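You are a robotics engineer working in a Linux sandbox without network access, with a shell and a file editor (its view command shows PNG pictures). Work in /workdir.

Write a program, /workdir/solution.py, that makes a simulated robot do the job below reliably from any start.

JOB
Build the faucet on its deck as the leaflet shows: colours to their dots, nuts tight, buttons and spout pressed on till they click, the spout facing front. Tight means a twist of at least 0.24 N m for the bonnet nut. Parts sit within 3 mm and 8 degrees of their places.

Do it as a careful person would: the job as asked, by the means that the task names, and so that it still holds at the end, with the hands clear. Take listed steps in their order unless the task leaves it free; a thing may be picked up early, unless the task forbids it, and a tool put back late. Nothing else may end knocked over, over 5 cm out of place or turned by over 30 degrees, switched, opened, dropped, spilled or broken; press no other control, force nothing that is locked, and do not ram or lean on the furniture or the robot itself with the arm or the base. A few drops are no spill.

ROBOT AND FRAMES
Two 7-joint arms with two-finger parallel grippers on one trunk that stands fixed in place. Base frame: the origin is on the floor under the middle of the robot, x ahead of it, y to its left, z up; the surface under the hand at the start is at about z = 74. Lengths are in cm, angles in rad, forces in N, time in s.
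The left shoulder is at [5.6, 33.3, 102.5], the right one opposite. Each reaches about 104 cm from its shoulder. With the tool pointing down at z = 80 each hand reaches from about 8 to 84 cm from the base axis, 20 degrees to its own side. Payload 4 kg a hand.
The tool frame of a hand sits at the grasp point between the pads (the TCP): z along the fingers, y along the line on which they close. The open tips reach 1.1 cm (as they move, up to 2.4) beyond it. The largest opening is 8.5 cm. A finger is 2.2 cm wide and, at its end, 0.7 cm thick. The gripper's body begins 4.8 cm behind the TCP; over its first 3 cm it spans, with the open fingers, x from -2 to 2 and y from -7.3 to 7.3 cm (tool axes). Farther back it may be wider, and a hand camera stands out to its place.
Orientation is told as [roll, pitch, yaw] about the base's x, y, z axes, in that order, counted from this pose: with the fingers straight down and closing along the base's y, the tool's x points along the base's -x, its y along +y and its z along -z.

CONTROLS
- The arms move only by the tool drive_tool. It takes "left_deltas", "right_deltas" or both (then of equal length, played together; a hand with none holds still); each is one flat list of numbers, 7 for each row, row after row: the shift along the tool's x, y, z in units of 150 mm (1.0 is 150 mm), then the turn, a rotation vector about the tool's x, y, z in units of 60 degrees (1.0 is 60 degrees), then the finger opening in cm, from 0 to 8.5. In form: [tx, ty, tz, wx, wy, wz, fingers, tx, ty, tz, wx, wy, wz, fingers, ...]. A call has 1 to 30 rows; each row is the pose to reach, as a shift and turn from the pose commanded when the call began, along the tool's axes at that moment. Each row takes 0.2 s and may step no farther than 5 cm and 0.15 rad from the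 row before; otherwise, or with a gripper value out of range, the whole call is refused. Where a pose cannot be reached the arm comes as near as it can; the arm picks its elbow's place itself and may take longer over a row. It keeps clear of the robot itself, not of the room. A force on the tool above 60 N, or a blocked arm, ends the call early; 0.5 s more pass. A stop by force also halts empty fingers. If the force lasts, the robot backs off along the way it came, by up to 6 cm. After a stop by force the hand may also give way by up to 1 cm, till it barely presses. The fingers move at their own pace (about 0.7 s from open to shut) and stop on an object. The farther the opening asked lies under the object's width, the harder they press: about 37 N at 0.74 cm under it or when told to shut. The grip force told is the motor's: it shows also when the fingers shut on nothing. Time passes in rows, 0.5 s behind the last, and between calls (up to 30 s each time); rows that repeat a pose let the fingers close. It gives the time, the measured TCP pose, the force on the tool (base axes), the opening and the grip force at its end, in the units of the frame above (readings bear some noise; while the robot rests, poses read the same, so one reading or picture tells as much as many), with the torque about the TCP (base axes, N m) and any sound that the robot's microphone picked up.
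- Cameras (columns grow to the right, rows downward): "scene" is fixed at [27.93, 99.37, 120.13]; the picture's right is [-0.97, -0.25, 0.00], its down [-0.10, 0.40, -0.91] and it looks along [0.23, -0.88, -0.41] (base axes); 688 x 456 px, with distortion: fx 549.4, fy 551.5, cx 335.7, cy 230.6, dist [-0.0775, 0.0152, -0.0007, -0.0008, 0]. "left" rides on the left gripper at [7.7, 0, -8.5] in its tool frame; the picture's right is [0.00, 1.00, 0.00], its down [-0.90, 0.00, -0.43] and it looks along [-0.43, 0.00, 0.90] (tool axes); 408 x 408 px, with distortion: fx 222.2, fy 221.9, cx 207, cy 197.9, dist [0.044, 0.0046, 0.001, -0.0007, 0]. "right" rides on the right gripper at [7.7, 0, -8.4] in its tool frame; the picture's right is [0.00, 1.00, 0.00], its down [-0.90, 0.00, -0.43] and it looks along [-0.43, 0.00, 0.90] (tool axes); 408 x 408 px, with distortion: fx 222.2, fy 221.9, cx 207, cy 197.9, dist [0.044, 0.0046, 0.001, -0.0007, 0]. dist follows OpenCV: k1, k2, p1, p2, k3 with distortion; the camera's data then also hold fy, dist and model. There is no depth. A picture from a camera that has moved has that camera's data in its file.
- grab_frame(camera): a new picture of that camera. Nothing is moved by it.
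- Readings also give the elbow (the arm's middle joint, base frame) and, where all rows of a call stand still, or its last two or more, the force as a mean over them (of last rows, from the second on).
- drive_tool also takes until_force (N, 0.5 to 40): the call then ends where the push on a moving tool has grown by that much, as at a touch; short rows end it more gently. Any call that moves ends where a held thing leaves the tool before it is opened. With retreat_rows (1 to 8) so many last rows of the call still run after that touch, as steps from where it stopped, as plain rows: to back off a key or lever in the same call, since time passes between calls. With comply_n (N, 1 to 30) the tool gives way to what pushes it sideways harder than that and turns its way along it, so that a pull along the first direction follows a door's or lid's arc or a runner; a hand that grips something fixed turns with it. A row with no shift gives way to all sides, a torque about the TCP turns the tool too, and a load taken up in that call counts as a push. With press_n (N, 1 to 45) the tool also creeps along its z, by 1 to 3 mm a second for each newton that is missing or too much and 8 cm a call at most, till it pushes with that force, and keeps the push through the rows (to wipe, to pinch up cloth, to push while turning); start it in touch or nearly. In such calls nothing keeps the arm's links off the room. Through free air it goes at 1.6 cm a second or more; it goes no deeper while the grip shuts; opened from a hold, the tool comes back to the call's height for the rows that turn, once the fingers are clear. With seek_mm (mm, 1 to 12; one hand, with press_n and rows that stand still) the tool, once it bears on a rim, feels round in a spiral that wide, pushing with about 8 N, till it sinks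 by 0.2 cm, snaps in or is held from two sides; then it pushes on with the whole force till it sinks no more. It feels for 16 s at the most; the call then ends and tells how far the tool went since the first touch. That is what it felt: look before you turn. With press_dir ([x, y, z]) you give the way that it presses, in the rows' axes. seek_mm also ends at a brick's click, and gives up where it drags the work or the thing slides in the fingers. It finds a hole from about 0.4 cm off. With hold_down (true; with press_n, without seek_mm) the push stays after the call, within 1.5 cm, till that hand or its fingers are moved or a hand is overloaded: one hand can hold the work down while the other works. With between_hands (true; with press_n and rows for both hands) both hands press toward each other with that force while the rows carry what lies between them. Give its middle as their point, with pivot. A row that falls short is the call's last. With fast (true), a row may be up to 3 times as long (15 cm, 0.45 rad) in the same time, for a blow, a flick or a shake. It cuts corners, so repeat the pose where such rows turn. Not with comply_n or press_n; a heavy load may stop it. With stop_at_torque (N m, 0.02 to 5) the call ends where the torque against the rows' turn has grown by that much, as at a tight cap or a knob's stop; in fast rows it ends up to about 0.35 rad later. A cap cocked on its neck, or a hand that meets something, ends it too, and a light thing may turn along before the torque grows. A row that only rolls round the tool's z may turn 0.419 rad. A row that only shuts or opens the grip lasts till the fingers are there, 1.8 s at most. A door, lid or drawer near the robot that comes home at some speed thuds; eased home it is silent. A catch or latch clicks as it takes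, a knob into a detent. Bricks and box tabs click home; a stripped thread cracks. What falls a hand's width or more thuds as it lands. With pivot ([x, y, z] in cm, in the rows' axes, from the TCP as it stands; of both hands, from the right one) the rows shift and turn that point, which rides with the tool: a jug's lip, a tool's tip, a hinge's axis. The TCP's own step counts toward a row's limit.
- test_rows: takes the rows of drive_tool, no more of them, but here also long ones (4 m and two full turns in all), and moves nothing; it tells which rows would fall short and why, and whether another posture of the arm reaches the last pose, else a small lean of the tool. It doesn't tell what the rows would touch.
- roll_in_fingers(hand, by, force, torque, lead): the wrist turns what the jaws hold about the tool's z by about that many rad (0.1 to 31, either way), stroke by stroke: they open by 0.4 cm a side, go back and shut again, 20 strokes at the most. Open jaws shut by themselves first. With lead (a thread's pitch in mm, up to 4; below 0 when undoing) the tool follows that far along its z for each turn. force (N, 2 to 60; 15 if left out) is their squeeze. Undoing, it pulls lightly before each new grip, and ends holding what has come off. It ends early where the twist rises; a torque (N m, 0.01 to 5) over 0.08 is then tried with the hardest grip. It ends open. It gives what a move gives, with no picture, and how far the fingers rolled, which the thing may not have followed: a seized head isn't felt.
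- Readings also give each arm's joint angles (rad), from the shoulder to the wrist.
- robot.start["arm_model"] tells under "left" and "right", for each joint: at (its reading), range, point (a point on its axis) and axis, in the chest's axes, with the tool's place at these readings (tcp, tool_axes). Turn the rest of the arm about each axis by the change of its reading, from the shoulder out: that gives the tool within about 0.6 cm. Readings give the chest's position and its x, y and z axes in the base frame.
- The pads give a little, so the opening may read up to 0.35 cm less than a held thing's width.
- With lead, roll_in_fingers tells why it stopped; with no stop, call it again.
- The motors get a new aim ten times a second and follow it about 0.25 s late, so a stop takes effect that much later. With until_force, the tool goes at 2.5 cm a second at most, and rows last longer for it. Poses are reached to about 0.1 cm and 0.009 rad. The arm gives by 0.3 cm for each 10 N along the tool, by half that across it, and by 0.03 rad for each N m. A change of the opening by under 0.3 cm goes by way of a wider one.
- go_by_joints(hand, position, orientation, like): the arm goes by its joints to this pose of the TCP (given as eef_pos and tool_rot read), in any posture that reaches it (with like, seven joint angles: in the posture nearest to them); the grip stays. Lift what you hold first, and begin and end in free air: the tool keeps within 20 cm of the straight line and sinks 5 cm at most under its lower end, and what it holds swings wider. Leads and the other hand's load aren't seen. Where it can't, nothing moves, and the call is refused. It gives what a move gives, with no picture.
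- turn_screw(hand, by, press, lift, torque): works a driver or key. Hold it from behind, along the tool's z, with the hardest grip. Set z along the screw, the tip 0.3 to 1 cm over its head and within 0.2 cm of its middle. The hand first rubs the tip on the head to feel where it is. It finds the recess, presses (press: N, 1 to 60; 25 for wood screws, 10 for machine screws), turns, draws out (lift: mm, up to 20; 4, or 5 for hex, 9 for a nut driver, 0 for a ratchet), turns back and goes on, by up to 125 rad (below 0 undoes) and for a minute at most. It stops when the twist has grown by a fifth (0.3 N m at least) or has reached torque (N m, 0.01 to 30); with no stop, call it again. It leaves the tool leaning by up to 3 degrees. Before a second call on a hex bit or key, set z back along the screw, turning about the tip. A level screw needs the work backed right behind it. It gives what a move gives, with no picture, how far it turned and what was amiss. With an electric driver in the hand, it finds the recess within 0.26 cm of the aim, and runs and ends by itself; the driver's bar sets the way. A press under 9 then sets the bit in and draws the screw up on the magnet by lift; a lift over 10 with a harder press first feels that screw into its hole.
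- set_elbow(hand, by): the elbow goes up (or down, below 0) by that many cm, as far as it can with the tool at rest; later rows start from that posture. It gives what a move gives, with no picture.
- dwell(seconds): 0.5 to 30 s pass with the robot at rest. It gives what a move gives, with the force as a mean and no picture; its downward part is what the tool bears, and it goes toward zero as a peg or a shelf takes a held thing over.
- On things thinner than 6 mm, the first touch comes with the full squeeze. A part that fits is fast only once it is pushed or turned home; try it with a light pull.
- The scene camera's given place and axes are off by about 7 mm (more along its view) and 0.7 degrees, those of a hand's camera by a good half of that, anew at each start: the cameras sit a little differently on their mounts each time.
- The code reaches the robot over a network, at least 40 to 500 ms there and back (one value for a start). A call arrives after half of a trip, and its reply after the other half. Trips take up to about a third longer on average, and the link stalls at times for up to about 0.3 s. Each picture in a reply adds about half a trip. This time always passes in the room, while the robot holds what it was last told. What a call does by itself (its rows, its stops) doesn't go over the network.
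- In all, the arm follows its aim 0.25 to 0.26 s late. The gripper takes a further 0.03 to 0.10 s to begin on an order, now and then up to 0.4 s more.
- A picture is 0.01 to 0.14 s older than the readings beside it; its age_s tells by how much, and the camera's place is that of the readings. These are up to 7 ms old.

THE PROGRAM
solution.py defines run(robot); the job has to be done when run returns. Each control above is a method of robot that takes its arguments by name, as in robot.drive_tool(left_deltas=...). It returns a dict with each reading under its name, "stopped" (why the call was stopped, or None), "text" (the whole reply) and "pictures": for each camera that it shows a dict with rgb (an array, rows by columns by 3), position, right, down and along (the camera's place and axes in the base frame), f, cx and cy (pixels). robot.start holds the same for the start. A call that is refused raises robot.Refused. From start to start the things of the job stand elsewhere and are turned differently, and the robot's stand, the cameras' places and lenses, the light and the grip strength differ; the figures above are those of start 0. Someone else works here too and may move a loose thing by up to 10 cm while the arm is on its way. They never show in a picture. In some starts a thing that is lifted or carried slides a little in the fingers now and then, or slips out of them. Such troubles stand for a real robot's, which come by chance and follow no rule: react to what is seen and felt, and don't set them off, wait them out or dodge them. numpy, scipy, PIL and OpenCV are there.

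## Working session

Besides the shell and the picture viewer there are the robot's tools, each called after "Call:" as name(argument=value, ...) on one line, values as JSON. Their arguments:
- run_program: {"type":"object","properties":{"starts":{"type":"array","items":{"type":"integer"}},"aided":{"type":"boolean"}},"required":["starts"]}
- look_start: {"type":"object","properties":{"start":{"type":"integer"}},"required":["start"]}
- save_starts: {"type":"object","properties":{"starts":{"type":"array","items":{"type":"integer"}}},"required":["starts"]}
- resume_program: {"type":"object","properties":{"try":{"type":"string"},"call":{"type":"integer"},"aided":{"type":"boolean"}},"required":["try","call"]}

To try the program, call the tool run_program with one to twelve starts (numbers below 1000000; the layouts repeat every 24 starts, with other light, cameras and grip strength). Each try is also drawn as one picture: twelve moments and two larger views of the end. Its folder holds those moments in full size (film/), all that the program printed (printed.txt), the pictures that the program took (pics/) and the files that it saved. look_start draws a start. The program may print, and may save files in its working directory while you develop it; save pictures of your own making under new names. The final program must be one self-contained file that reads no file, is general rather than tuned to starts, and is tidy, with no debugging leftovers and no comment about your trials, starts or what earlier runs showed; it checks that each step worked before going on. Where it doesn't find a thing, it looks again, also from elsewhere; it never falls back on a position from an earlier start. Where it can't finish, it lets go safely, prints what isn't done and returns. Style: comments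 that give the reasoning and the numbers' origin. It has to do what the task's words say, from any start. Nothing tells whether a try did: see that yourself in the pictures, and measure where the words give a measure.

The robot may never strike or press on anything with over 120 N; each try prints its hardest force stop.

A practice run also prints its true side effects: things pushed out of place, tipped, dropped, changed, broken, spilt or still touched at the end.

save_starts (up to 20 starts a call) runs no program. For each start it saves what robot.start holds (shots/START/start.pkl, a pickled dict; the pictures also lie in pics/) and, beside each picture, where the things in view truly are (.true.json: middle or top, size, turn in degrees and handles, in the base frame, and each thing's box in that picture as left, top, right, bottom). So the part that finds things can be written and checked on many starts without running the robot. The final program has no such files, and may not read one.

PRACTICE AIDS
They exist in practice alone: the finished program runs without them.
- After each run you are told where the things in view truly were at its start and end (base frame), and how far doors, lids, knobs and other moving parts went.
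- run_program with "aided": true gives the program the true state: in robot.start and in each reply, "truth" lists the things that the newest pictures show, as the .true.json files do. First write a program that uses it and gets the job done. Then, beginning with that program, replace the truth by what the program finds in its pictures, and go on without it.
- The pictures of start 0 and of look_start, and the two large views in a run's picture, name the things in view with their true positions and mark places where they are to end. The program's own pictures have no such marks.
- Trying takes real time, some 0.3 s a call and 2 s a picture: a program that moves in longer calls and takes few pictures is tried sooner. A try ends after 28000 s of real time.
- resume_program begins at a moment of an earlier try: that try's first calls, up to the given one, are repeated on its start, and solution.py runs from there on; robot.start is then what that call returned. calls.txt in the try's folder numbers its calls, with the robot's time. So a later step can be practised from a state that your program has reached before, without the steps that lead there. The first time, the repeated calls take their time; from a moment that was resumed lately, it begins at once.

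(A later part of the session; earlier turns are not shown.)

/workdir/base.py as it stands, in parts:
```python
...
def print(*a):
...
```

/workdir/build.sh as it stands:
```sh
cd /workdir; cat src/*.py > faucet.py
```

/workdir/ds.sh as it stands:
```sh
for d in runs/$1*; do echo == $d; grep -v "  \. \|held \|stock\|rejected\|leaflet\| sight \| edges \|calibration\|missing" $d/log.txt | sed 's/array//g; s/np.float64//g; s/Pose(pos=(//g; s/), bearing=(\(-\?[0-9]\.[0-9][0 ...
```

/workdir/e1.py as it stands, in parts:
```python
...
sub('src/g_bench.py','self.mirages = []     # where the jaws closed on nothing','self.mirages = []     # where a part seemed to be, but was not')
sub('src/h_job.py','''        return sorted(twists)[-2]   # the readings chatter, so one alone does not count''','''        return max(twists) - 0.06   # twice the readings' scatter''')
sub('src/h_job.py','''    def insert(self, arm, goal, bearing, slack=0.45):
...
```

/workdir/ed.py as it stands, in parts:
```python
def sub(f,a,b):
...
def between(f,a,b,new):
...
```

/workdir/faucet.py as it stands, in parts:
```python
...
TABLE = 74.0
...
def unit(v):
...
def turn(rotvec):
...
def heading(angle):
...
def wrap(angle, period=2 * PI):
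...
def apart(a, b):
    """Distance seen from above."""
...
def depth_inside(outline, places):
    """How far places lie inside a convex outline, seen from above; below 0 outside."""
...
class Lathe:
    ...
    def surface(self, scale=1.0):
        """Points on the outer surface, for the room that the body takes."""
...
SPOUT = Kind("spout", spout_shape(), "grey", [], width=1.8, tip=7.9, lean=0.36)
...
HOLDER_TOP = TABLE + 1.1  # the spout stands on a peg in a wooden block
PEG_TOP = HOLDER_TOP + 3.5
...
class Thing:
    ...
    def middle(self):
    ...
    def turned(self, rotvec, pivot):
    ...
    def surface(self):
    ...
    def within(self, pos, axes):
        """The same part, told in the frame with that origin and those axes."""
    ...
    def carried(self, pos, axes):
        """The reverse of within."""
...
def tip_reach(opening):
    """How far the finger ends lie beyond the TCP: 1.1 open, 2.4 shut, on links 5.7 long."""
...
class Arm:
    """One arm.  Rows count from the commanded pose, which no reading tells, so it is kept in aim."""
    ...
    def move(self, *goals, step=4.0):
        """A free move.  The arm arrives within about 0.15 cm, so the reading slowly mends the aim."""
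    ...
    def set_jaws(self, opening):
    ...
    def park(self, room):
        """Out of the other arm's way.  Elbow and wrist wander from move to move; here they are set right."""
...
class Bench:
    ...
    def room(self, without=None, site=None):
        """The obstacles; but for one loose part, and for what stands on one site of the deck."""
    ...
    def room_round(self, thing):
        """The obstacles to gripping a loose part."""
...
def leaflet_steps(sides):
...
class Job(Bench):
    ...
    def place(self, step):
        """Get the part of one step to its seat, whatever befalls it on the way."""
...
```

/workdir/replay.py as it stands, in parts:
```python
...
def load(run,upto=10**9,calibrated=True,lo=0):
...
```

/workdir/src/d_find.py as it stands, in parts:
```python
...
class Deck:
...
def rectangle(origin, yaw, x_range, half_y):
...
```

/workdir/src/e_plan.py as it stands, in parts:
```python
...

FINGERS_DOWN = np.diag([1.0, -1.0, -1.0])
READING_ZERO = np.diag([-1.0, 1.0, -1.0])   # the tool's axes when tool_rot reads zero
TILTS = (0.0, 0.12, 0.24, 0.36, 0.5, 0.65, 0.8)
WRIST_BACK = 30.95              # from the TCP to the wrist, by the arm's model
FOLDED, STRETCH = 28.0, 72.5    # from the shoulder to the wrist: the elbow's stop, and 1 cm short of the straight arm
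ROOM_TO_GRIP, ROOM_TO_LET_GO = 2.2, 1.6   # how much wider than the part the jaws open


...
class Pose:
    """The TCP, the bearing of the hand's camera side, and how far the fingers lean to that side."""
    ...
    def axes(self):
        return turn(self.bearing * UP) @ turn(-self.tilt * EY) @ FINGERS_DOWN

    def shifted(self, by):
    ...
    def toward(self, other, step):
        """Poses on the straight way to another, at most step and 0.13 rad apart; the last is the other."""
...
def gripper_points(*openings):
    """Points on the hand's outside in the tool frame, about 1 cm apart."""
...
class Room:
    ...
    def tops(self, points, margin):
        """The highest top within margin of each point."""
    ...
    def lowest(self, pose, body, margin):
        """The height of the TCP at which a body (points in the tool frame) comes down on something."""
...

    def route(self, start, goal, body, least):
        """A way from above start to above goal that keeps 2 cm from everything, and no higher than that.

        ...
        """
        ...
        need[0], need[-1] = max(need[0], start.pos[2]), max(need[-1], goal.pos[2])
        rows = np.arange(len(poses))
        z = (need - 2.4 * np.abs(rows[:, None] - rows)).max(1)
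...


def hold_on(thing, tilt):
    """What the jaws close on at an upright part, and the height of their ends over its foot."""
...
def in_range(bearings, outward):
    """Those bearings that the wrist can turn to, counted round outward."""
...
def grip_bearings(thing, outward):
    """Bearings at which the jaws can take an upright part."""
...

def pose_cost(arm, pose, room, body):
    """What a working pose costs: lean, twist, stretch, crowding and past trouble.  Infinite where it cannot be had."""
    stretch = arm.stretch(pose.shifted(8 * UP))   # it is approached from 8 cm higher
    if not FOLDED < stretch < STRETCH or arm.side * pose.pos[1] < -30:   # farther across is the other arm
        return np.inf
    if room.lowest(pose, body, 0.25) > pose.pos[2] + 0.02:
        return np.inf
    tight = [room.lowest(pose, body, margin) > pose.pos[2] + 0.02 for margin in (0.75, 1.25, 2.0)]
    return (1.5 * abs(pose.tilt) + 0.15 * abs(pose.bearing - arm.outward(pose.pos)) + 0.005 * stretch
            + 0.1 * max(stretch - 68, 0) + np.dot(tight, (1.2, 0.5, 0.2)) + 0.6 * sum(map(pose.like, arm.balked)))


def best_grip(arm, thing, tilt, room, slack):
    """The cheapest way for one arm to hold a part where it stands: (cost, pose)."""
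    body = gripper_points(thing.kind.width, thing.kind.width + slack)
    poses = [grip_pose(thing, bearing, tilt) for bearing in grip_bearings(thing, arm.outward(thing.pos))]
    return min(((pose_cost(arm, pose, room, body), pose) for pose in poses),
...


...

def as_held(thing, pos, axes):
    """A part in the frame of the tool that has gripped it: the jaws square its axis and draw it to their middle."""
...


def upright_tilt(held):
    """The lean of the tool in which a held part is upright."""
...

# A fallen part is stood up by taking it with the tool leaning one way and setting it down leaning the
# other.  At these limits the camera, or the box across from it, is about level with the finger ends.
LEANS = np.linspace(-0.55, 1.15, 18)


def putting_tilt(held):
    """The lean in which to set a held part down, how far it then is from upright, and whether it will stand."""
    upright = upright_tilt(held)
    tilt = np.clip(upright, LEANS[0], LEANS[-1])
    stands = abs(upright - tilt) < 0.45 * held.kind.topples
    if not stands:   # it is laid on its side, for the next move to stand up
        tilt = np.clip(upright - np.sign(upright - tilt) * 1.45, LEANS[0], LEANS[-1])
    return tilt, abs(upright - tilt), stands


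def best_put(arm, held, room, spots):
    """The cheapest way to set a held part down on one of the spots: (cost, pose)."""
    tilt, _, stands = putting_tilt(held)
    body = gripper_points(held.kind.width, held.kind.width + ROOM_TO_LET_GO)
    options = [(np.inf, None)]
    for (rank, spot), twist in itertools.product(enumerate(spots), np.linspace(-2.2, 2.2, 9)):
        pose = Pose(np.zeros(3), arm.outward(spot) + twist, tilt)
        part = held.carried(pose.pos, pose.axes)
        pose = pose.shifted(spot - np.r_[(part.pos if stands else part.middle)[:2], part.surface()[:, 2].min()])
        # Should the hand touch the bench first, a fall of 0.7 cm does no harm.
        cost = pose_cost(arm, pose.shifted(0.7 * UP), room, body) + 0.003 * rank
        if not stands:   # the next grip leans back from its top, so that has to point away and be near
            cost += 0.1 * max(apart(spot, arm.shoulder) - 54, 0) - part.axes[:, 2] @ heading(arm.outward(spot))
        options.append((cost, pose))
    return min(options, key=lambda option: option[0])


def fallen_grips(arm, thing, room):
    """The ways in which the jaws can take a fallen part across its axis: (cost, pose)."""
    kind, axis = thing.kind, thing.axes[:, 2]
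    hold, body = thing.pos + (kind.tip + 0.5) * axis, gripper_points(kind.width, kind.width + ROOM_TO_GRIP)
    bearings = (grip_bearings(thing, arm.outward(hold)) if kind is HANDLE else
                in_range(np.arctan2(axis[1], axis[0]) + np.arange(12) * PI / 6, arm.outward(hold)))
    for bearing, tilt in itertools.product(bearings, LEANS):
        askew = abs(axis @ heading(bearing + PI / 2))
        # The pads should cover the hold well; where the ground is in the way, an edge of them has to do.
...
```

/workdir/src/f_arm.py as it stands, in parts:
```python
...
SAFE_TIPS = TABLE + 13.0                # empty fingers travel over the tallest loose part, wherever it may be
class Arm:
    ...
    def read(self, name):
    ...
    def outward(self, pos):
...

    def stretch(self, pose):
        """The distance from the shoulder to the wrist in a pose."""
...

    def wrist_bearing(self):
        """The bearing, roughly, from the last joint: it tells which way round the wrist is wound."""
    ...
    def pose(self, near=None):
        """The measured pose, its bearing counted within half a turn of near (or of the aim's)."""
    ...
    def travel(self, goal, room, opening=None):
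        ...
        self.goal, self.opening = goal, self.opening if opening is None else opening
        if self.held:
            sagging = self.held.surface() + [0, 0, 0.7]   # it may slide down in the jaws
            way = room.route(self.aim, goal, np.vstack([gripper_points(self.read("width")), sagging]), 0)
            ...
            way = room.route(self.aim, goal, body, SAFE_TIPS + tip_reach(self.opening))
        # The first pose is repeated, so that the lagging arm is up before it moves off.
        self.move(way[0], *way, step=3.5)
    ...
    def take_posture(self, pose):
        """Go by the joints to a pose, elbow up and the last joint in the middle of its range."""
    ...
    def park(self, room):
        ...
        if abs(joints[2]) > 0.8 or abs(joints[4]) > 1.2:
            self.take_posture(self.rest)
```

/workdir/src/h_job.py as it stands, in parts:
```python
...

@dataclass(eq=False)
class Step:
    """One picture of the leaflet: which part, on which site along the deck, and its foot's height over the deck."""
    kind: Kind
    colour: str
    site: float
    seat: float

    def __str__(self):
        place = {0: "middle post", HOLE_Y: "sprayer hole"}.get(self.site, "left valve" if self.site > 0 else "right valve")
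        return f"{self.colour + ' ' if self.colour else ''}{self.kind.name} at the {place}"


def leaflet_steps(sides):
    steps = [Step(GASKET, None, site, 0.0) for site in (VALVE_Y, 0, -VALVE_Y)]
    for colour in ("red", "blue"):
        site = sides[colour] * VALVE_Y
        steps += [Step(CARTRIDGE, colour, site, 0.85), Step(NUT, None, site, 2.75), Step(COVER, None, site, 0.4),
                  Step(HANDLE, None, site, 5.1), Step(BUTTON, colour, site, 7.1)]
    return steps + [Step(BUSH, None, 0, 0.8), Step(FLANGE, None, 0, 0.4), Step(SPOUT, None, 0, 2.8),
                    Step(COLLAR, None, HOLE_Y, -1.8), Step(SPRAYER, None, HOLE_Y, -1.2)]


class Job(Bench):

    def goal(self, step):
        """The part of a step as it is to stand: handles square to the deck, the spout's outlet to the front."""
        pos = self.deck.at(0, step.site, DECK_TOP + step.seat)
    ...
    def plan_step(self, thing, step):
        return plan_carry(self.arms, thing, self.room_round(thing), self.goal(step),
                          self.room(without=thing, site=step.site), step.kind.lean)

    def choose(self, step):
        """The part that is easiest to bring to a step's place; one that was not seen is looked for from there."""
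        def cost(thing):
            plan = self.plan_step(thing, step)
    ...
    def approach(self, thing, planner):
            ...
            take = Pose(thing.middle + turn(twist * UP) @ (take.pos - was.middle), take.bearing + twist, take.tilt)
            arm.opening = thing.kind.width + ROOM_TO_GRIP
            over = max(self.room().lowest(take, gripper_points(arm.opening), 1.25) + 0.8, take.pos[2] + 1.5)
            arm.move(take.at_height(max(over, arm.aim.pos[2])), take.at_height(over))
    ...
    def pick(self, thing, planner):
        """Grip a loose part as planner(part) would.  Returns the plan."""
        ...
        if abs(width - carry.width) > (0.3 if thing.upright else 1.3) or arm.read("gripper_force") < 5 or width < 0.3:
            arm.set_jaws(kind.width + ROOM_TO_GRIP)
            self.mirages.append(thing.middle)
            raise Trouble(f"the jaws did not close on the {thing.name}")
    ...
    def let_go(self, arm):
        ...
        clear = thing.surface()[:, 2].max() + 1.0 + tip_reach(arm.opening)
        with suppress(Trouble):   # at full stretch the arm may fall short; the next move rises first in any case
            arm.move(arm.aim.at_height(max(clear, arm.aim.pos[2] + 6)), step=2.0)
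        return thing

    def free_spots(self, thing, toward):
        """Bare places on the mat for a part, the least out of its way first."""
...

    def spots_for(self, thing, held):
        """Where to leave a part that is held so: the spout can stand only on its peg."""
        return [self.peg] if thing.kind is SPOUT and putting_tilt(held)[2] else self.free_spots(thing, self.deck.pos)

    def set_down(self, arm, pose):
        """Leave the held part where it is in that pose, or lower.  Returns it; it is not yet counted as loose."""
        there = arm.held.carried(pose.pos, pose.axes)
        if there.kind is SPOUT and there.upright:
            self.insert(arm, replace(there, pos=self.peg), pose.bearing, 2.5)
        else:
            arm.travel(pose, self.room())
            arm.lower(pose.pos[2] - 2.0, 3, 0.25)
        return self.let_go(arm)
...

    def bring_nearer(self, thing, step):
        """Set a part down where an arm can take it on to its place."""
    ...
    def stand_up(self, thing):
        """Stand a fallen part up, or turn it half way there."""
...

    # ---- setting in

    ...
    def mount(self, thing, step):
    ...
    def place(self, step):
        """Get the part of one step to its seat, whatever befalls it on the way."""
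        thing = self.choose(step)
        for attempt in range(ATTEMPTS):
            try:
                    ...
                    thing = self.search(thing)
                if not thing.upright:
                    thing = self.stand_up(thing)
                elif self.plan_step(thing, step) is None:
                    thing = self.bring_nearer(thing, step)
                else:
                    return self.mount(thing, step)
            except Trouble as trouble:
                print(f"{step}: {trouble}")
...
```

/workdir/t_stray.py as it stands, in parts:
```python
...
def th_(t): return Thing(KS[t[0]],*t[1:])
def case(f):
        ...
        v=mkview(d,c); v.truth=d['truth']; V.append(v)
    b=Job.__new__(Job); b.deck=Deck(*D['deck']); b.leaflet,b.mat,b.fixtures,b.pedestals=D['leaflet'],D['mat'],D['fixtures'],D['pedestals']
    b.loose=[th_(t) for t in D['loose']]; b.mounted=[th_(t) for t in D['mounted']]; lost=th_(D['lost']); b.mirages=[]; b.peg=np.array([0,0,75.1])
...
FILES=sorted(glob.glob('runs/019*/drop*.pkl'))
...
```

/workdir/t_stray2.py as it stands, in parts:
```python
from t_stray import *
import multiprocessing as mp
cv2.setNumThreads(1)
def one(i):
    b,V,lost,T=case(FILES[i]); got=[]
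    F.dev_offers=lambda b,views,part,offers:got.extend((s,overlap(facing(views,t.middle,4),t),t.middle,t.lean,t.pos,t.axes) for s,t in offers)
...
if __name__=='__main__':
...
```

```bash
cd /workdir; cat replay.py; cat ed.py; python3 -c "
import pickle; R=pickle.load(open('v/offers.pkl','rb')); print(len(R))"; for s in 22 23; do grep -h "PRINT\|!STEP\|!DROP" runs/021_start$s/log.txt | sed 's/^ *[0-9.]* #[0-9]* //' | cut -c1-110 | uniq -c; echo; done
```

```text
"""offline: rebuild views from a run's pickles"""
from faucet import *
import faucet as F, pickle, glob, json, sys, time, resource, re
np.set_printoptions(suppress=True,precision=2,linewidth=220)
F.note=lambda *a:None
for n in('dev_chart','dev_look'): setattr(F,n,lambda *a:None)
def mkview(d,c):
    if 'frame' not in d:
        p=d['pic']; A=Rotation.from_matrix(np.array([p['right'],p['down'],p['along']]).T).as_matrix()@c.mount_axes.T
        d['frame']=(p['position']-A@c.mount_pos,A)
    return View(d['pic'],c,d['width'],*d['frame'])
def load(run,upto=10**9,calibrated=True,lo=0):
    fs=sorted(glob.glob(run+'/p0*.pkl')); cams={}; out=[]
    for f in fs:
        n=int(f[-8:-4])
        if n>upto+250: break
        d=pickle.load(open(f,'rb')); h=d['hand']
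        if h not in cams:
            c=cams[h]=Camera.__new__(Camera); c.mount_pos,c.mount_axes=d['mount']; c.error=np.zeros(6)
        cams[h].mat=d['mat']
        if calibrated: cams[h].error=d['error']
        if lo<=n<=upto: out.append((n,d))
    V=[]
    for n,d in out:
        v=mkview(d,cams[d['hand']]); v.n=n; v.d={k:d[k] for k in('truth','held','hand')}; V.append(v)
    return V
def truth(s):
    T={}
    for c in('scene','left','right'):
        for t in json.load(open(f'shots/{s%24}/pics/000_{c}.true.json'))['things']: T[t['name'],tuple(t['centre'])]=t
    return list(T.values())
def draw(view,th,col=(0,255,255),im=None,sc=2):
    if im is None: im=cv2.resize(view.rgb[:,:,::-1].copy(),None,fx=sc,fy=sc,interpolation=cv2.INTER_CUBIC)
    p,a=seen_edges(th.kind.shape,(view.eye-th.pos)@th.axes); p=p@th.axes.T+th.pos
    for u in view.pixels(p[view.shows(p)]): im[int(round(u[1]*sc+(sc-1)/2)),int(round(u[0]*sc+(sc-1)/2))]=col
    return im
def crop(im,view,pos,r,sc=2):
    u=(view.pixels(pos)*sc).astype(int); im=cv2.copyMakeBorder(im,r,r,r,r,0); u=np.clip(u,0,408*sc-1)
    return im[u[1]:u[1]+2*r,u[0]:u[0]+2*r]
if __name__=='__main__':
    V=load('runs/013_start3',45); t=time.process_time(); b=Bench.__new__(Bench); b.loose=[];b.mounted=[];b.pedestals=[]
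    b.deck=find_deck(V[:10]); find_spout(V[10:12],np.array([66,-50,74.]),5.4); b.chart(V[:10]); calibrate(V[:10]+V[12:],b.deck); b.chart(V[:10])
    print(len(b.loose),'cpu',time.process_time()-t,'peak MB',resource.getrusage(resource.RUSAGE_SELF).ru_maxrss/1024)
def sub(f,a,b):
    f='/workdir/'+f; s=open(f).read(); assert s.count(a)==1,(f,s.count(a),a); open(f,'w').write(s.replace(a,b))
def between(f,a,b,new):
    f='/workdir/'+f; s=open(f).read(); i=s.index(a); j=s.index(b,i) if b else len(s); open(f,'w').write(s[:i]+new+s[j:])
3
      1 !STEP ok gasket at the left valve 51 s
      1 !DROP red cartridge [57.46 15.75 82.78]
      3 PRINT red cartridge at the left valve: the part left the fingers
      1 PRINT red cartridge at the left valve: the left arm refused a move (it found no way there; nothing moved)
      1 !STEP FAILED red cartridge at the left valve 10 attempts at the red cartridge at the left valve failed
      1 !DROP bonnet nut [58.25 20.17 83.06]
      1 PRINT bonnet nut at the left valve: the part left the fingers
      1 !STEP ok bonnet nut at the left valve 149 s
      1 !DROP valve cover [57.45 15.83 83.05]
      1 PRINT valve cover at the left valve: the part left the fingers
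      1 !STEP ok valve cover at the left valve 68 s
      1 !DROP cross handle [ 46.4  -16.69  79.7 ]
      1 PRINT cross handle at the left valve: the part left the fingers
      1 !STEP ok cross handle at the left valve 74 s
      1 !DROP red index button [69.85 31.9  81.3 ]
      1 PRINT red index button at the left valve: the part left the fingers
      1 !STEP ok red index button at the left valve 77 s
      1 !DROP swivel bush [ 73.19 -11.01  85.87]
      1 PRINT swivel bush at the middle post: the part left the fingers
      1 PRINT swivel bush at the middle post: a close look does not show the swivel bush
      1 !STEP ok swivel bush at the middle post 116 s
      1 !DROP spout flange [ 63.63 -11.52  79.85]
      1 PRINT spout flange at the middle post: the part left the fingers
      1 !STEP ok spout flange at the middle post 158 s
      1 !DROP spout [ 57.79 -29.15  81.15]
      1 PRINT spout at the middle post: the part left the fingers
      9 PRINT spout at the middle post: there is no way to grip the spout
      1 !STEP FAILED spout at the middle post 10 attempts at the spout at the middle post failed
      1 !DROP sprayer collar [ 55.51 -13.89  79.95]
      1 PRINT sprayer collar at the sprayer hole: the part left the fingers
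      9 PRINT sprayer collar at the sprayer hole: there is no way to grip the sprayer collar
      1 !STEP FAILED sprayer collar at the sprayer hole 10 attempts at the sprayer collar at the sprayer hole failed
      1 !DROP side sprayer [ 51.02 -11.82  81.8 ]
      1 PRINT side sprayer at the sprayer hole: the part left the fingers
      9 PRINT side sprayer at the sprayer hole: there is no way to grip the side sprayer
      1 !STEP FAILED side sprayer at the sprayer hole 10 attempts at the side sprayer at the sprayer hole failed

      1 !DROP gasket [56.    6.55 82.85]
      1 PRINT gasket at the left valve: the part left the fingers
      1 !STEP ok gasket at the left valve 85 s
      1 !DROP red cartridge [63.18 15.42 76.51]
      1 PRINT red cartridge at the left valve: the part left the fingers
      1 !STEP ok red cartridge at the left valve 67 s
      1 !DROP bonnet nut [61.58 18.84 82.85]
      1 PRINT bonnet nut at the left valve: the part left the fingers
      1 !STEP ok bonnet nut at the left valve 71 s
      1 !DROP valve cover [56.92 29.39 78.99]
      1 PRINT valve cover at the left valve: the part left the fingers
      1 !STEP ok valve cover at the left valve 67 s
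      1 !DROP cross handle [ 65.27 -22.35  79.43]
      1 PRINT cross handle at the left valve: the part left the fingers
      9 PRINT cross handle at the left valve: the cross handle cannot be reached
      1 !STEP FAILED cross handle at the left valve 10 attempts at the cross handle at the left valve failed
      1 !DROP red index button [62.78 25.38 78.28]
      1 PRINT red index button at the left valve: the part left the fingers
      1 !STEP ok red index button at the left valve 57 s
      1 !DROP swivel bush [ 52.04 -35.95  84.8 ]
      1 PRINT swivel bush at the middle post: the part left the fingers
      9 PRINT swivel bush at the middle post: the swivel bush cannot be reached
      1 !STEP FAILED swivel bush at the middle post 10 attempts at the swivel bush at the middle post failed
      1 !DROP spout flange [ 58.52 -24.05  84.87]
      1 PRINT spout flange at the middle post: the part left the fingers
      5 PRINT spout flange at the middle post: the right arm did not get there (out of reach)
      1 PRINT spout flange at the middle post: the left arm did not get there (out of reach)
      1 !STEP ok spout flange at the middle post 294 s
      1 !DROP spout [ 60.3  -31.47  80.94]
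      1 PRINT spout at the middle post: the part left the fingers
      2 PRINT spout at the middle post: there is no way to grip the spout
      1 !STEP FAILED spout at the middle post 10 attempts at the spout at the middle post failed
      1 !DROP sprayer collar [ 54.53 -23.14  80.06]
      1 PRINT sprayer collar at the sprayer hole: the part left the fingers
      4 PRINT sprayer collar at the sprayer hole: the right arm did not get there (out of reach)
      1 !STEP ok sprayer collar at the sprayer hole 248 s
      1 !DROP side sprayer [ 49.78 -30.18  78.59]
      1 PRINT side sprayer at the sprayer hole: the part left the fingers
      1 !STEP ok side sprayer at the sprayer hole 156 s
```

View /workdir/start0/pics/000_scene.png

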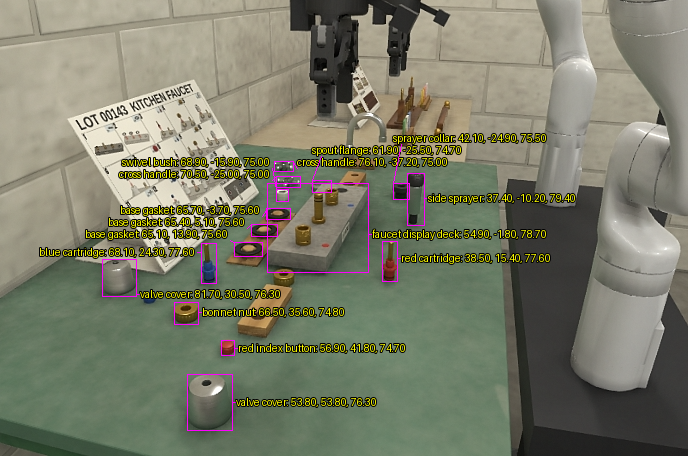

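```bash
cd /workdir; cp faucet.py v/faucet_021.py; (OMP_NUM_THREADS=1 OPENBLAS_NUM_THREADS=1 timeout 1500 python3 t_stray2.py > v/t2.log 2>&1; cp v/offers.pkl v/offers_all.pkl) > /dev/null 2>&1 &
sleep 2; cd /workdir; grep -h "!found" runs/021_start22/log.txt runs/021_start23/log.txt | sed 's/^ *[0-9.]* //' | cut -c1-150 | awk '!s[$3$4 substr($0,index($0,"lean"),7)]++'
```

```text
#115 !found red cartridge [66.38 21.44 75.04] lean 101 true [(array([ 0.02, -0.04,  0.06]), 101)]
#392 !found red cartridge [39.35 11.9  75.51] lean 80 true [(array([-0.05, -0.  , -0.01]), 81)]
#424 !found bonnet nut [61.54 27.54 75.59] lean 34 true [(array([ 0.06, -0.04,  0.01]), 34)]
#457 !found bonnet nut [45.1  21.09 74.8 ] lean 0 true [(array([0.  , 0.01, 0.  ]), 0)]
#488 !found valve cover [50.18 27.01 76.35] lean 0 true [(array([0.22, 0.29, 0.05]), 95)]
#517 !found cross handle [ 42.47 -32.04  75.  ] lean 0 true [(array([0.03, 0.04, 0.  ]), 0)]
#548 !found red index button [73.88 37.08 74.67] lean 0 true [(array([ 0.02, -0.08,  0.03]), 0)]
#598 !found swivel bush [ 66.71 -11.14  75.  ] lean 0 true [(array([-0.01, -0.06,  0.  ]), 0)]
#626 !found spout flange [ 65.94 -17.17  75.62] lean 23 true [(array([-0.04, -0.03, -0.02]), 23)]
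#657 !found spout flange [ 36.1  -20.95  74.7 ] lean 0 true [(array([0.  , 0.05, 0.  ]), 0)]
#689 !found spout [ 52.57 -22.48  75.16] lean 93 true [(array([-16.47,   1.58,  -0.46]), 0)]
#709 !found spout [ 52.57 -22.48  75.15] lean 92 true [(array([-16.47,   1.58,  -0.45]), 0)]
#729 !found spout [ 52.63 -22.49  75.12] lean 91 true [(array([-16.53,   1.59,  -0.42]), 0)]
#884 !found sprayer collar [ 48.16 -12.94  75.82] lean 67 true [(array([ 0.04, -0.06,  0.08]), 69)]
#1066 !found side sprayer [ 55.2  -18.88  75.05] lean 90 true [(array([-7.  , 11.88,  2.15]), 63)]
#1086 !found side sprayer [ 54.88 -18.87  74.79] lean 86 true [(array([-6.68, 11.87,  2.41]), 63)]
#97 !found gasket [59.28  1.48 77.6 ] lean 0 true [(array([ 0.02,  0.02, -0.  ]), 0)]
#128 !found red cartridge [67.35 20.   77.6 ] lean 0 true [(array([-0.05,  0.  ,  0.  ]), 0)]
#607 !found spout flange [ 54.92 -29.35  74.75] lean 176 true [(array([-0.02, -0.05, -0.05]), 180)]
#654 !found spout flange [44.97  8.85 76.6 ] lean 90 true [(array([ 0.03,  0.05, -0.  ]), 90)]
#725 !found spout [ 57.47 -33.94  76.6 ] lean 104 true [(array([-18.17,  21.74,  -1.9 ]), 0)]
#786 !found spout [36.15 -0.8  75.24] lean 93 true [(array([  3.05, -11.3 ,  -0.54]), 0)]
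#829 !found spout [ 84.64 -50.84  75.21] lean 94 true [(array([-45.44,  38.74,  -0.51]), 0)]
#942 !found spout [ 66.05 -54.36  75.78] lean 95 true [(array([-26.85,  42.26,  -1.08]), 0)]
#1047 !found sprayer collar [ 58.   -30.46  76.4 ] lean 138 true [(array([ 0.  , -0.04,  0.1 ]), 140)]
#1126 !found sprayer collar [44.95  8.94 75.5 ] lean 0 true [(array([0.05, 0.06, 0.  ]), 0)]
#1196 !found side sprayer [36.02 -2.88 79.4 ] lean 0 true [(array([-0.02, -0.02,  0.  ]), 0)]
```

```bash
cd /workdir; cat > /tmp/e.py <<'E'
from ed import *
f='src/e_plan.py'
sub(f,'''WRIST_BACK = 30.95              # from the TCP to the wrist, by the arm's model
FOLDED, STRETCH = 28.0, 72.5    # from the shoulder to the wrist: the elbow's stop, and 1 cm short of the straight arm
ROOM_TO_GRIP, ROOM_TO_LET_GO = 2.2, 1.6   # how much wider than the part the jaws open
''','''UPPER_ARM, FOREARM, WRIST_BACK = 42.1, 31.4, 30.95   # by the arm's model; the last is from the wrist to the TCP
FOLDED, STRETCH = 30.0, 72.5   # from the shoulder to the wrist: 5 cm off the elbow's stop, 1 cm short of a straight arm
WRIST_STOP = 2.04              # the most that the wrist bends
ROOM_TO_GRIP, ROOM_TO_LET_GO = 2.2, 1.6   # how much wider than the part the jaws open
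''')
between(f,'    def route(self, start, goal, body, least):','        rows = np.arange','''    def route(self, poses, body, least):
        """Poses 2.4 cm apart, raised so that they keep 2 cm from everything, and no higher than that.

        The way climbs and sinks at 45 degrees and does not dip between two obstacles.
        """
        need = np.array([max(self.lowest(pose, body, 2.0) + 1.8, least) for pose in poses])
        need[0], need[-1] = max(need[0], poses[0].pos[2]), max(need[-1], poses[-1].pos[2])
''')
between(f,'def pose_cost(','def best_grip','''def pose_cost(arm, pose, room, body):
    """What a working pose costs: lean, twist, stretch, crowding and past trouble.  Infinite where it cannot be had."""
    above = pose.shifted(8 * UP)   # from where it is approached
    stretch, bend = arm.stretch(above), max(arm.wrist_bend(pose), arm.wrist_bend(above))
    if stretch > STRETCH or bend > WRIST_STOP or arm.unfolded(pose) is not pose:
        return np.inf
    # More than 30 cm across the middle is the other arm's place.
    if arm.side * pose.pos[1] < -30 or room.lowest(pose, body, 0.25) > pose.pos[2] + 0.02:
        return np.inf
    tight = [room.lowest(pose, body, margin) > pose.pos[2] + 0.02 for margin in (0.75, 1.25, 2.0)]
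    return (1.5 * abs(pose.tilt) + 0.15 * abs(pose.bearing - arm.outward(pose.pos)) + 0.005 * stretch
            + 0.1 * max(stretch - 68, 40 - stretch, 0) + 3 * max(bend - 1.8, 0)
            + np.dot(tight, (1.2, 0.5, 0.2)) + 0.6 * sum(map(pose.like, arm.balked)))


''')
f='src/f_arm.py'
between(f,'    def stretch(self, pose):','    def wrist_bearing','''    def wrist(self, pose):
        """Where the wrist is in a pose, from the shoulder."""
        return pose.pos - WRIST_BACK * pose.axes[:, 2] - self.shoulder

    def stretch(self, pose):
        return np.linalg.norm(self.wrist(pose))

    def wrist_bend(self, pose):
        """The angle between the forearm and the fingers in a pose, with the elbow up."""
        along, stretch = unit(self.wrist(pose)), self.stretch(pose)
        dip = np.arccos(np.clip((stretch ** 2 + FOREARM ** 2 - UPPER_ARM ** 2) / (2 * stretch * FOREARM), -1, 1))
        return np.arccos((np.cos(dip) * along - np.sin(dip) * unit(UP - along[2] * along)) @ pose.axes[:, 2])

    def unfolded(self, pose):
        """A pose, moved outward if the wrist would be too near the shoulder there or higher up."""
        wrist = self.wrist(pose)
        lack = np.sqrt(FOLDED ** 2 - np.clip(wrist[2], 0, FOLDED) ** 2) - np.hypot(*wrist[:2])
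        return pose.shifted(lack * unit(wrist * [1, 1, 0])) if lack > 0 else pose

''')
between(f,'        if self.held:\n            sagging','        # The first pose is repeated','''        way = [self.aim] + [self.unfolded(pose) for pose in self.aim.toward(goal, 2.4)]
        if self.held:
            sagging = self.held.surface() + [0, 0, 0.7]   # it may slide down in the jaws
            way = room.route(way, np.vstack([gripper_points(self.read("width")), sagging]), 0)
        else:
            way = room.route(way, gripper_points(self.read("width"), self.opening), SAFE_TIPS + tip_reach(self.opening))
''')
sub(f,'''            self.take_posture(self.rest)''','''            with suppress(Trouble):   # the posture that it has will do, if less well
                self.take_posture(self.rest)''')
E
python3 /tmp/e.py; cat v/t2.log; ls -la v/offers_all.pkl; grep -n "\.axes" src/e_plan.py | head -3
```

```text
89:        offsets = body @ pose.axes.T
124:    return pose.shifted(corner + pose.axes @ [1.1, 0, -tip_reach(width)])
189:    axis = held.axes[:, 2]ls: cannot access 'v/offers_all.pkl': No such file or directory
```

```bash
cd /workdir; cat > /tmp/e.py <<'E'
from ed import *
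f='src/e_plan.py'
sub(f,'FOLDED, STRETCH = 30.0, 72.5   # from the shoulder to the wrist: 5 cm off the elbow\'s stop, 1 cm short of a straight arm',
 'FOLDED, STRETCH = 28.0, 72.5   # shoulder to wrist: 3.5 cm off the elbow\'s stop, and 1 cm short of a straight arm')
sub(f,'''FINGERS_DOWN = np.diag([1.0, -1.0, -1.0])
''','')
sub(f,'''        return turn(self.bearing * UP) @ turn(-self.tilt * EY) @ FINGERS_DOWN
''','''        ahead, cos, sin = heading(self.bearing), np.cos(self.tilt), np.sin(self.tilt)
        return np.array([cos * ahead + sin * UP, heading(self.bearing - PI / 2), sin * ahead - cos * UP]).T
''')
sub(f,'''    return (1.5 * abs(pose.tilt) + 0.15 * abs(pose.bearing - arm.outward(pose.pos)) + 0.005 * stretch
            + 0.1 * max(stretch - 68, 40 - stretch, 0) + 3 * max(bend - 1.8, 0)
''','''    return (abs(pose.tilt) * (1.5 + 0.1 * max(45 - stretch, 0)) + 0.15 * abs(pose.bearing - arm.outward(pose.pos))
            + 0.005 * stretch + 0.1 * max(stretch - 68, 0) + 3 * max(bend - 1.8, 0)
''')
between(f,'@dataclass\nclass Carry','def as_held','''@dataclass
class Carry:
    """A planned move of a part by one arm, the width at which the jaws should shut on it, and how far they open."""
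    cost: float
    arm: object
    take: Pose
    put: Pose
    width: float
    opening: float


def plan_carry(arms, thing, from_room, goal, to_room):
    """The cheapest move of an upright part to its place; the lean stays the same, so the part stays upright."""
    plans = []
    for arm, tilt in itertools.product(arms, (t for t in TILTS if t <= thing.kind.lean)):
        take_cost, take = best_grip(arm, thing, tilt, from_room, ROOM_TO_GRIP)
        if take_cost < np.inf:
            put_cost, put = best_grip(arm, goal, tilt, to_room, ROOM_TO_LET_GO)
            if put_cost < np.inf:
                plans.append(Carry(take_cost + put_cost, arm, take, put, hold_on(thing, tilt)[0],
                                   thing.kind.width + ROOM_TO_GRIP))
    return min(plans, key=lambda plan: plan.cost, default=None)


''')
between(f,'# A fallen part is stood up',None,'''# A fallen part is stood up by taking it with the tool leaning one way and setting it down leaning the
# other.  At these limits the camera, or the box across from it, is about level with the finger ends.
LEANS = np.linspace(-0.75, 1.15, 20)
# Where to hold the long parts then, as (height, width): near their middle, so that they do not swing round.
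HOLDS = {CARTRIDGE: [(2.3, 2.56)], SPRAYER: [(6.2, 2.7), (8.7, 3.45)], SPOUT: [(8.4, 1.8), (6.4, 1.8), (3.0, 2.7)]}


def putting_tilt(held):
    """The lean in which to set a held part down, how far it then is from upright, and whether it will stand."""
    upright = upright_tilt(held)
    tilt = np.clip(upright, LEANS[0], LEANS[-1])
    stands = abs(upright - tilt) < 0.45 * held.kind.topples
    if not stands:   # it is laid on its side, for the next move to stand up
        tilt = np.clip(upright - np.sign(upright - tilt) * 1.45, LEANS[0], LEANS[-1])
    return tilt, abs(upright - tilt), stands


def best_put(arm, held, room, spots):
    """The cheapest way to set a held part down on one of the spots: (cost, pose)."""
    tilt, _, stands = putting_tilt(held)
    body = gripper_points(held.kind.width, held.kind.width + ROOM_TO_LET_GO)
    options = [(np.inf, None)]
    for twist in np.linspace(-2.2, 2.2, 11):
        for rank, spot in enumerate(spots):
            outward = arm.outward(spot)
            pose = Pose(np.zeros(3), outward + twist, tilt)
            part = held.carried(pose.pos, pose.axes)
            pose = pose.shifted(spot - np.r_[(part.pos if stands else part.middle)[:2], part.surface()[:, 2].min()])
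            # Should the hand touch the bench first, a fall of 0.7 cm does no harm.
            cost = pose_cost(arm, pose.shifted(0.7 * UP), room, body) + 0.003 * rank
            if not stands:   # the next grip leans back from its top, so that has to point away and be near
                cost += 0.1 * max(apart(spot, arm.shoulder) - 54, 0) - part.axes[:, 2] @ heading(outward)
            elif held.kind is SPOUT:   # the next grip has to come from behind its bend
                cost += 3 * max(abs(wrap(part.yaw + PI - outward)) - 1.6, 0)
            options.append((cost, pose))
    return min(options, key=lambda option: option[0])


def cross_grips(arm, thing, room, slack):
    """The ways in which the jaws can take a part across its axis, however it lies: (cost, pose, width)."""
    kind, axis = thing.kind, thing.axes[:, 2]
    outward = arm.outward(thing.middle)
    bearings = (grip_bearings(thing, outward) if kind is HANDLE else
                in_range(np.arctan2(axis[1], axis[0]) + np.arange(24) * PI / 12, outward))
    for height, width in HOLDS.get(kind, [(kind.tip + 0.5, kind.width)]):
        body = gripper_points(width, width + slack)
        for bearing, tilt in itertools.product(bearings, LEANS):
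            askew = abs(axis @ heading(bearing + PI / 2))
            # The pads should cover the hold well; where something is in the way, an edge of them has to do.
            for depth, aside in itertools.product((1.2, 0.7, 0.3), (0, 0.35, -0.35, 0.7, -0.7)) if askew < 0.45 else []:
                pose = Pose(thing.pos + height * axis, bearing, tilt)
                pose = pose.shifted(pose.axes @ [aside, 0, depth - tip_reach(width)])
                cost = pose_cost(arm, pose.shifted(-0.05 * UP), room, body)
                if cost < np.inf and thing.within(pose.pos, pose.axes).surface()[:, 2].min() > -4.3:   # clear of the palm
                    yield cost + 4 * askew + abs(aside) + 1.2 - depth, pose, width
                    break


def usual_grips(arm, thing, room, slack):
    """The best grip from above in each lean, for a part that stands: (cost, pose, width)."""
    for tilt in TILTS if thing.upright else []:
        cost, pose = best_grip(arm, thing, tilt, room, slack)
        if pose is not None and cost < np.inf:
            yield cost, pose, hold_on(thing, tilt)[0]


def plan_regrip(arms, thing, room, spots_for):
    """A move that stands a part on a free spot, or else lays it there so that the next move can."""
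    flips = [thing.turned(PI * thing.axes[:, 0], thing.middle)] if thing.kind in REVERSIBLE else []
    for grips, slack in itertools.product((usual_grips, cross_grips), (ROOM_TO_GRIP, 1.0)):
        takes = []
        for arm, part in itertools.product(arms, [thing] + flips):
            for cost, take, width in grips(arm, part, room, slack):
                held = as_held(part, take.pos, take.axes)
                tilt, left, stands = putting_tilt(held)
                if left < 1.65:
                    cost += 1.5 * abs(tilt) + (2 * left / part.kind.topples if stands else 8)
                    opening = (width if grips is cross_grips else part.kind.width) + slack
                    takes.append((Carry(cost, arm, take, None, width, opening), held))
        for carry, held in sorted(takes, key=lambda option: option[0].cost)[:12]:
            put = best_put(carry.arm, held, room, spots_for(held))[1]
            if put:
                return replace(carry, put=put)
    return None
''')
f='src/h_job.py'
sub(f,'''        return plan_carry(self.arms, thing, self.room_round(thing), self.goal(step),
                          self.room(without=thing, site=step.site), step.kind.lean)
''','''        return plan_carry(self.arms, thing, self.room_round(thing), self.goal(step),
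                          self.room(without=thing, site=step.site)) if thing.upright else None

    def plan_regrip(self, thing):
        return plan_regrip(self.arms, thing, self.room_round(thing), lambda held: self.spots_for(thing, held))
''')
sub(f,'''            arm.opening = thing.kind.width + ROOM_TO_GRIP
''','''            arm.opening = carry.opening
''')
sub(f,'''            arm.set_jaws(kind.width + ROOM_TO_GRIP)
''','''            arm.set_jaws(carry.opening)
''')
sub(f,'''        with suppress(Trouble):   # at full stretch the arm may fall short; the next move rises first in any case
''','''        with suppress(Trouble):   # at full stretch the arm may fall short; the next move rises first in any case
            if abs(arm.aim.tilt) > 0.7:   # fingers that lie so flat may be under a piece of it
                arm.move(arm.aim.shifted(-4.5 * arm.aim.axes[:, 2]), step=1.5)
''')
between(f,'    def free_spots(','    def set_down(','''    def spots_for(self, thing, held):
        """Where to leave a part that is held so: bare places from which an arm can take it on, the nearest first."""
        if thing.kind is SPOUT and putting_tilt(held)[2]:
            return [self.peg]   # it cannot stand without
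        spots = np.array([(x, y, TABLE) for x in np.arange(36, 76, 3.0) for y in np.arange(-54, 55, 3.0)])
        spots = spots[self.room(without=thing).tops(spots, max(5.0, np.ceil(thing.kind.reach))) < TABLE + 0.1]
        arms = [arm for arm in self.arms if apart(arm.shoulder, self.site) < 72] or self.arms
        spots = [spot for spot in spots[depth_inside(self.mat, spots) > 7]
                 if min(apart(arm.shoulder, spot) for arm in arms) < 66]
        return sorted(spots, key=lambda spot: apart(spot, thing.pos) + apart(spot, self.site))

''')
between(f,'    def bring_nearer(','    # ---- setting in','''    def regrip(self, thing):
        """Set a part down anew: within reach, with room round it, and upright or half way there.  Returns it."""
        carry = self.pick(thing, self.plan_regrip)
        arm, stood = carry.arm, thing.upright and thing.kind is not SPOUT
        pose = best_put(arm, arm.held, self.room(), self.spots_for(arm.load(), arm.held))[1]
        thing = self.set_down(arm, pose or carry.put)
        if stood:   # else it is not sure how it came to rest
            thing = replace(thing, pos=np.r_[thing.pos[:2], TABLE], axes=turn(thing.yaw * UP))
            self.loose.append(thing)
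        else:
            arm.park(self.room())
        return thing

    def first_to_move(self, thing):
        """A part itself if there is a way to grip it, else a loose neighbour that may be in the way."""
        def gap(other):
            return np.linalg.norm((thing.surface()[:, None] - other.surface())[..., :2], axis=-1).min()

        near = [other for other in sorted(self.loose, key=gap) if gap(other) < 4 and other.pos[2] < TABLE + 1]
        return next((part for part in [thing] + near if self.plan_regrip(part)), None)

''')
sub(f,'''                if not thing.upright:
                    thing = self.stand_up(thing)
                elif self.plan_step(thing, step) is None:
                    thing = self.bring_nearer(thing, step)
                else:
                    return self.mount(thing, step)
''','''                if (thing.kind, thing.colour) != (step.kind, step.colour):   # it was only in the way
                    thing = self.choose(step)
                if self.plan_step(thing, step):
                    return self.mount(thing, step)
                thing = self.regrip(self.first_to_move(thing) or thing)
''')
sub(f,'''        thing = self.choose(step)
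        for attempt''','''        self.site, thing = self.goal(step).pos, self.choose(step)
        for attempt''')
sub(f,'''class Job(Bench):

''','''class Job(Bench):
    site = None   # the place of the step in hand

''')
E
python3 /tmp/e.py; cat v/t2.log; ls -la v/offers_all.pkl
```

```text
ls: cannot access 'v/offers_all.pkl': No such file or directory
```

```bash
cd /workdir; sh build.sh; cat > t_plan.py <<'E'
from t_stray import *
import multiprocessing as mp
cv2.setNumThreads(1)
def mkarms():
    A=[]
    for h,s in(('left',1),('right',-1)):
        a=Arm.__new__(Arm); a.hand,a.side=h,s; a.shoulder=np.array([5.6,33.3*s,102.48]); a.balked=[]; a.rest=Pose(np.array([42.0,52.0*s,TABLE+26]),0.0); A.append(a)
    return A
def bench(D):
    b=Job.__new__(Job); b.deck=Deck(*D['deck']); b.leaflet,b.mat,b.fixtures,b.pedestals=D['leaflet'],D['mat'],D['fixtures'],D['pedestals']
    b.loose=[th_(t) for t in D['loose']]; b.mounted=[th_(t) for t in D['mounted']]; b.mirages=[]; b.arms=mkarms()
    return b
def cases():
    out=[]
    for i,n,T,G,t in pickle.load(open('v/offers_all.pkl','rb')):
        if not G or T is None: continue
        o=max(G,key=lambda o:o[0])
        if np.linalg.norm(o[2]-T['centre'])>1.5: continue
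        D=pickle.load(open(FILES[i],'rb')); b=bench(D); th=replace(th_(D['lost']),pos=o[4],axes=o[5])
        P=sorted(b.pedestals,key=lambda p:p[1]); left=P[2]-P[0]
        b.fixtures=b.fixtures+[(rectangle(P[1], np.arctan2(-left[0], left[1]), (-3, 3), 12.5), TABLE + 0.6)]
        pg=[o.mean(0) for o,z in b.fixtures if abs(z-PEG_TOP)<0.3]; sp=[t.pos for t in b.loose if t.kind is SPOUT]
        b.peg=np.r_[(pg+sp+[np.array([60,-45,0.])])[0][:2],HOLDER_TOP]
        out.append((i,b,th))
    for k,f in enumerate(sorted(glob.glob('runs/021*/search*.pkl'))):
        D=pickle.load(open(f,'rb')); th=th_(D['lost'])
        if th.middle[2]>78 or any(t.kind is th.kind and apart(t.pos,th.pos)<1.5 for i,b,t in out if i>=100): continue
        b=bench(D); b.peg=D['peg']; out.append((100+k,b,th))
    return out
def one(c):
    i,b,th=c; b.loose.append(th); t=time.process_time()
    step=next(s for s in leaflet_steps(b.deck.sides) if (s.kind,s.colour)==(th.kind,th.colour)); b.site=b.goal(step).pos
    if b.plan_step(th,step): return i,th.name,'direct',None
    c=b.plan_regrip(th); t=time.process_time()-t
    if c is None:
        o=b.first_to_move(th); return i,th.name,'NONE lean %d at %s'%(np.degrees(th.lean),th.middle)+(' move '+o.name if o else '')+' %.0fs'%t,None
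    held=as_held(th,c.take.pos,c.take.axes)
    return i,th.name,'lean %d %s cost %.1f w %.1f/%.1f take b%.1f t%.2f put %s b%.1f t%.2f %.0fs'%(np.degrees(th.lean),c.arm.hand,c.cost,c.width,c.opening,c.take.bearing,c.take.tilt,c.put.pos,c.put.bearing,c.put.tilt,t),(c.arm.hand,[(p.pos,p.bearing,p.tilt) for p in(c.take,c.put)])
C=cases()
def idx(k): return one(C[k])
if __name__=='__main__':
    ks=[k for k,c in enumerate(C) if not sys.argv[1:] or str(c[0]) in sys.argv[1:]]
    R=mp.Pool(2).map(idx,ks,1)
    for r in R:
        if r[2]!='direct': print(*r[:3])
    print(len(R),'cases',sum(r[2]=='direct' for r in R),'direct',sum(r[2].startswith('NONE') for r in R),'none')
    if not sys.argv[1:]: pickle.dump([r[3] for r in R if r[3]],open('v/ways.pkl','wb'))
E
while [ ! -f v/offers_all.pkl ]; do sleep 5; done; cat v/t2.log; python3 t_an.py 0 | grep -v " OK " | cut -c1-200
```

```text
Still running in the background as job /tmp/bash_jobs.1000/0eccd66d23db (pid 29486).
```

```bash
ps aux | grep t_stray2 | head; cat /workdir/v/t2.log
```

```text
agent    29424  0.0  0.0   7696  3200 ?        S    05:38   0:00 timeout 1500 python3 t_stray2.py
agent    29625  0.0  0.0   4320  2628 ?        S    05:52   0:00 grep t_stray2
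```

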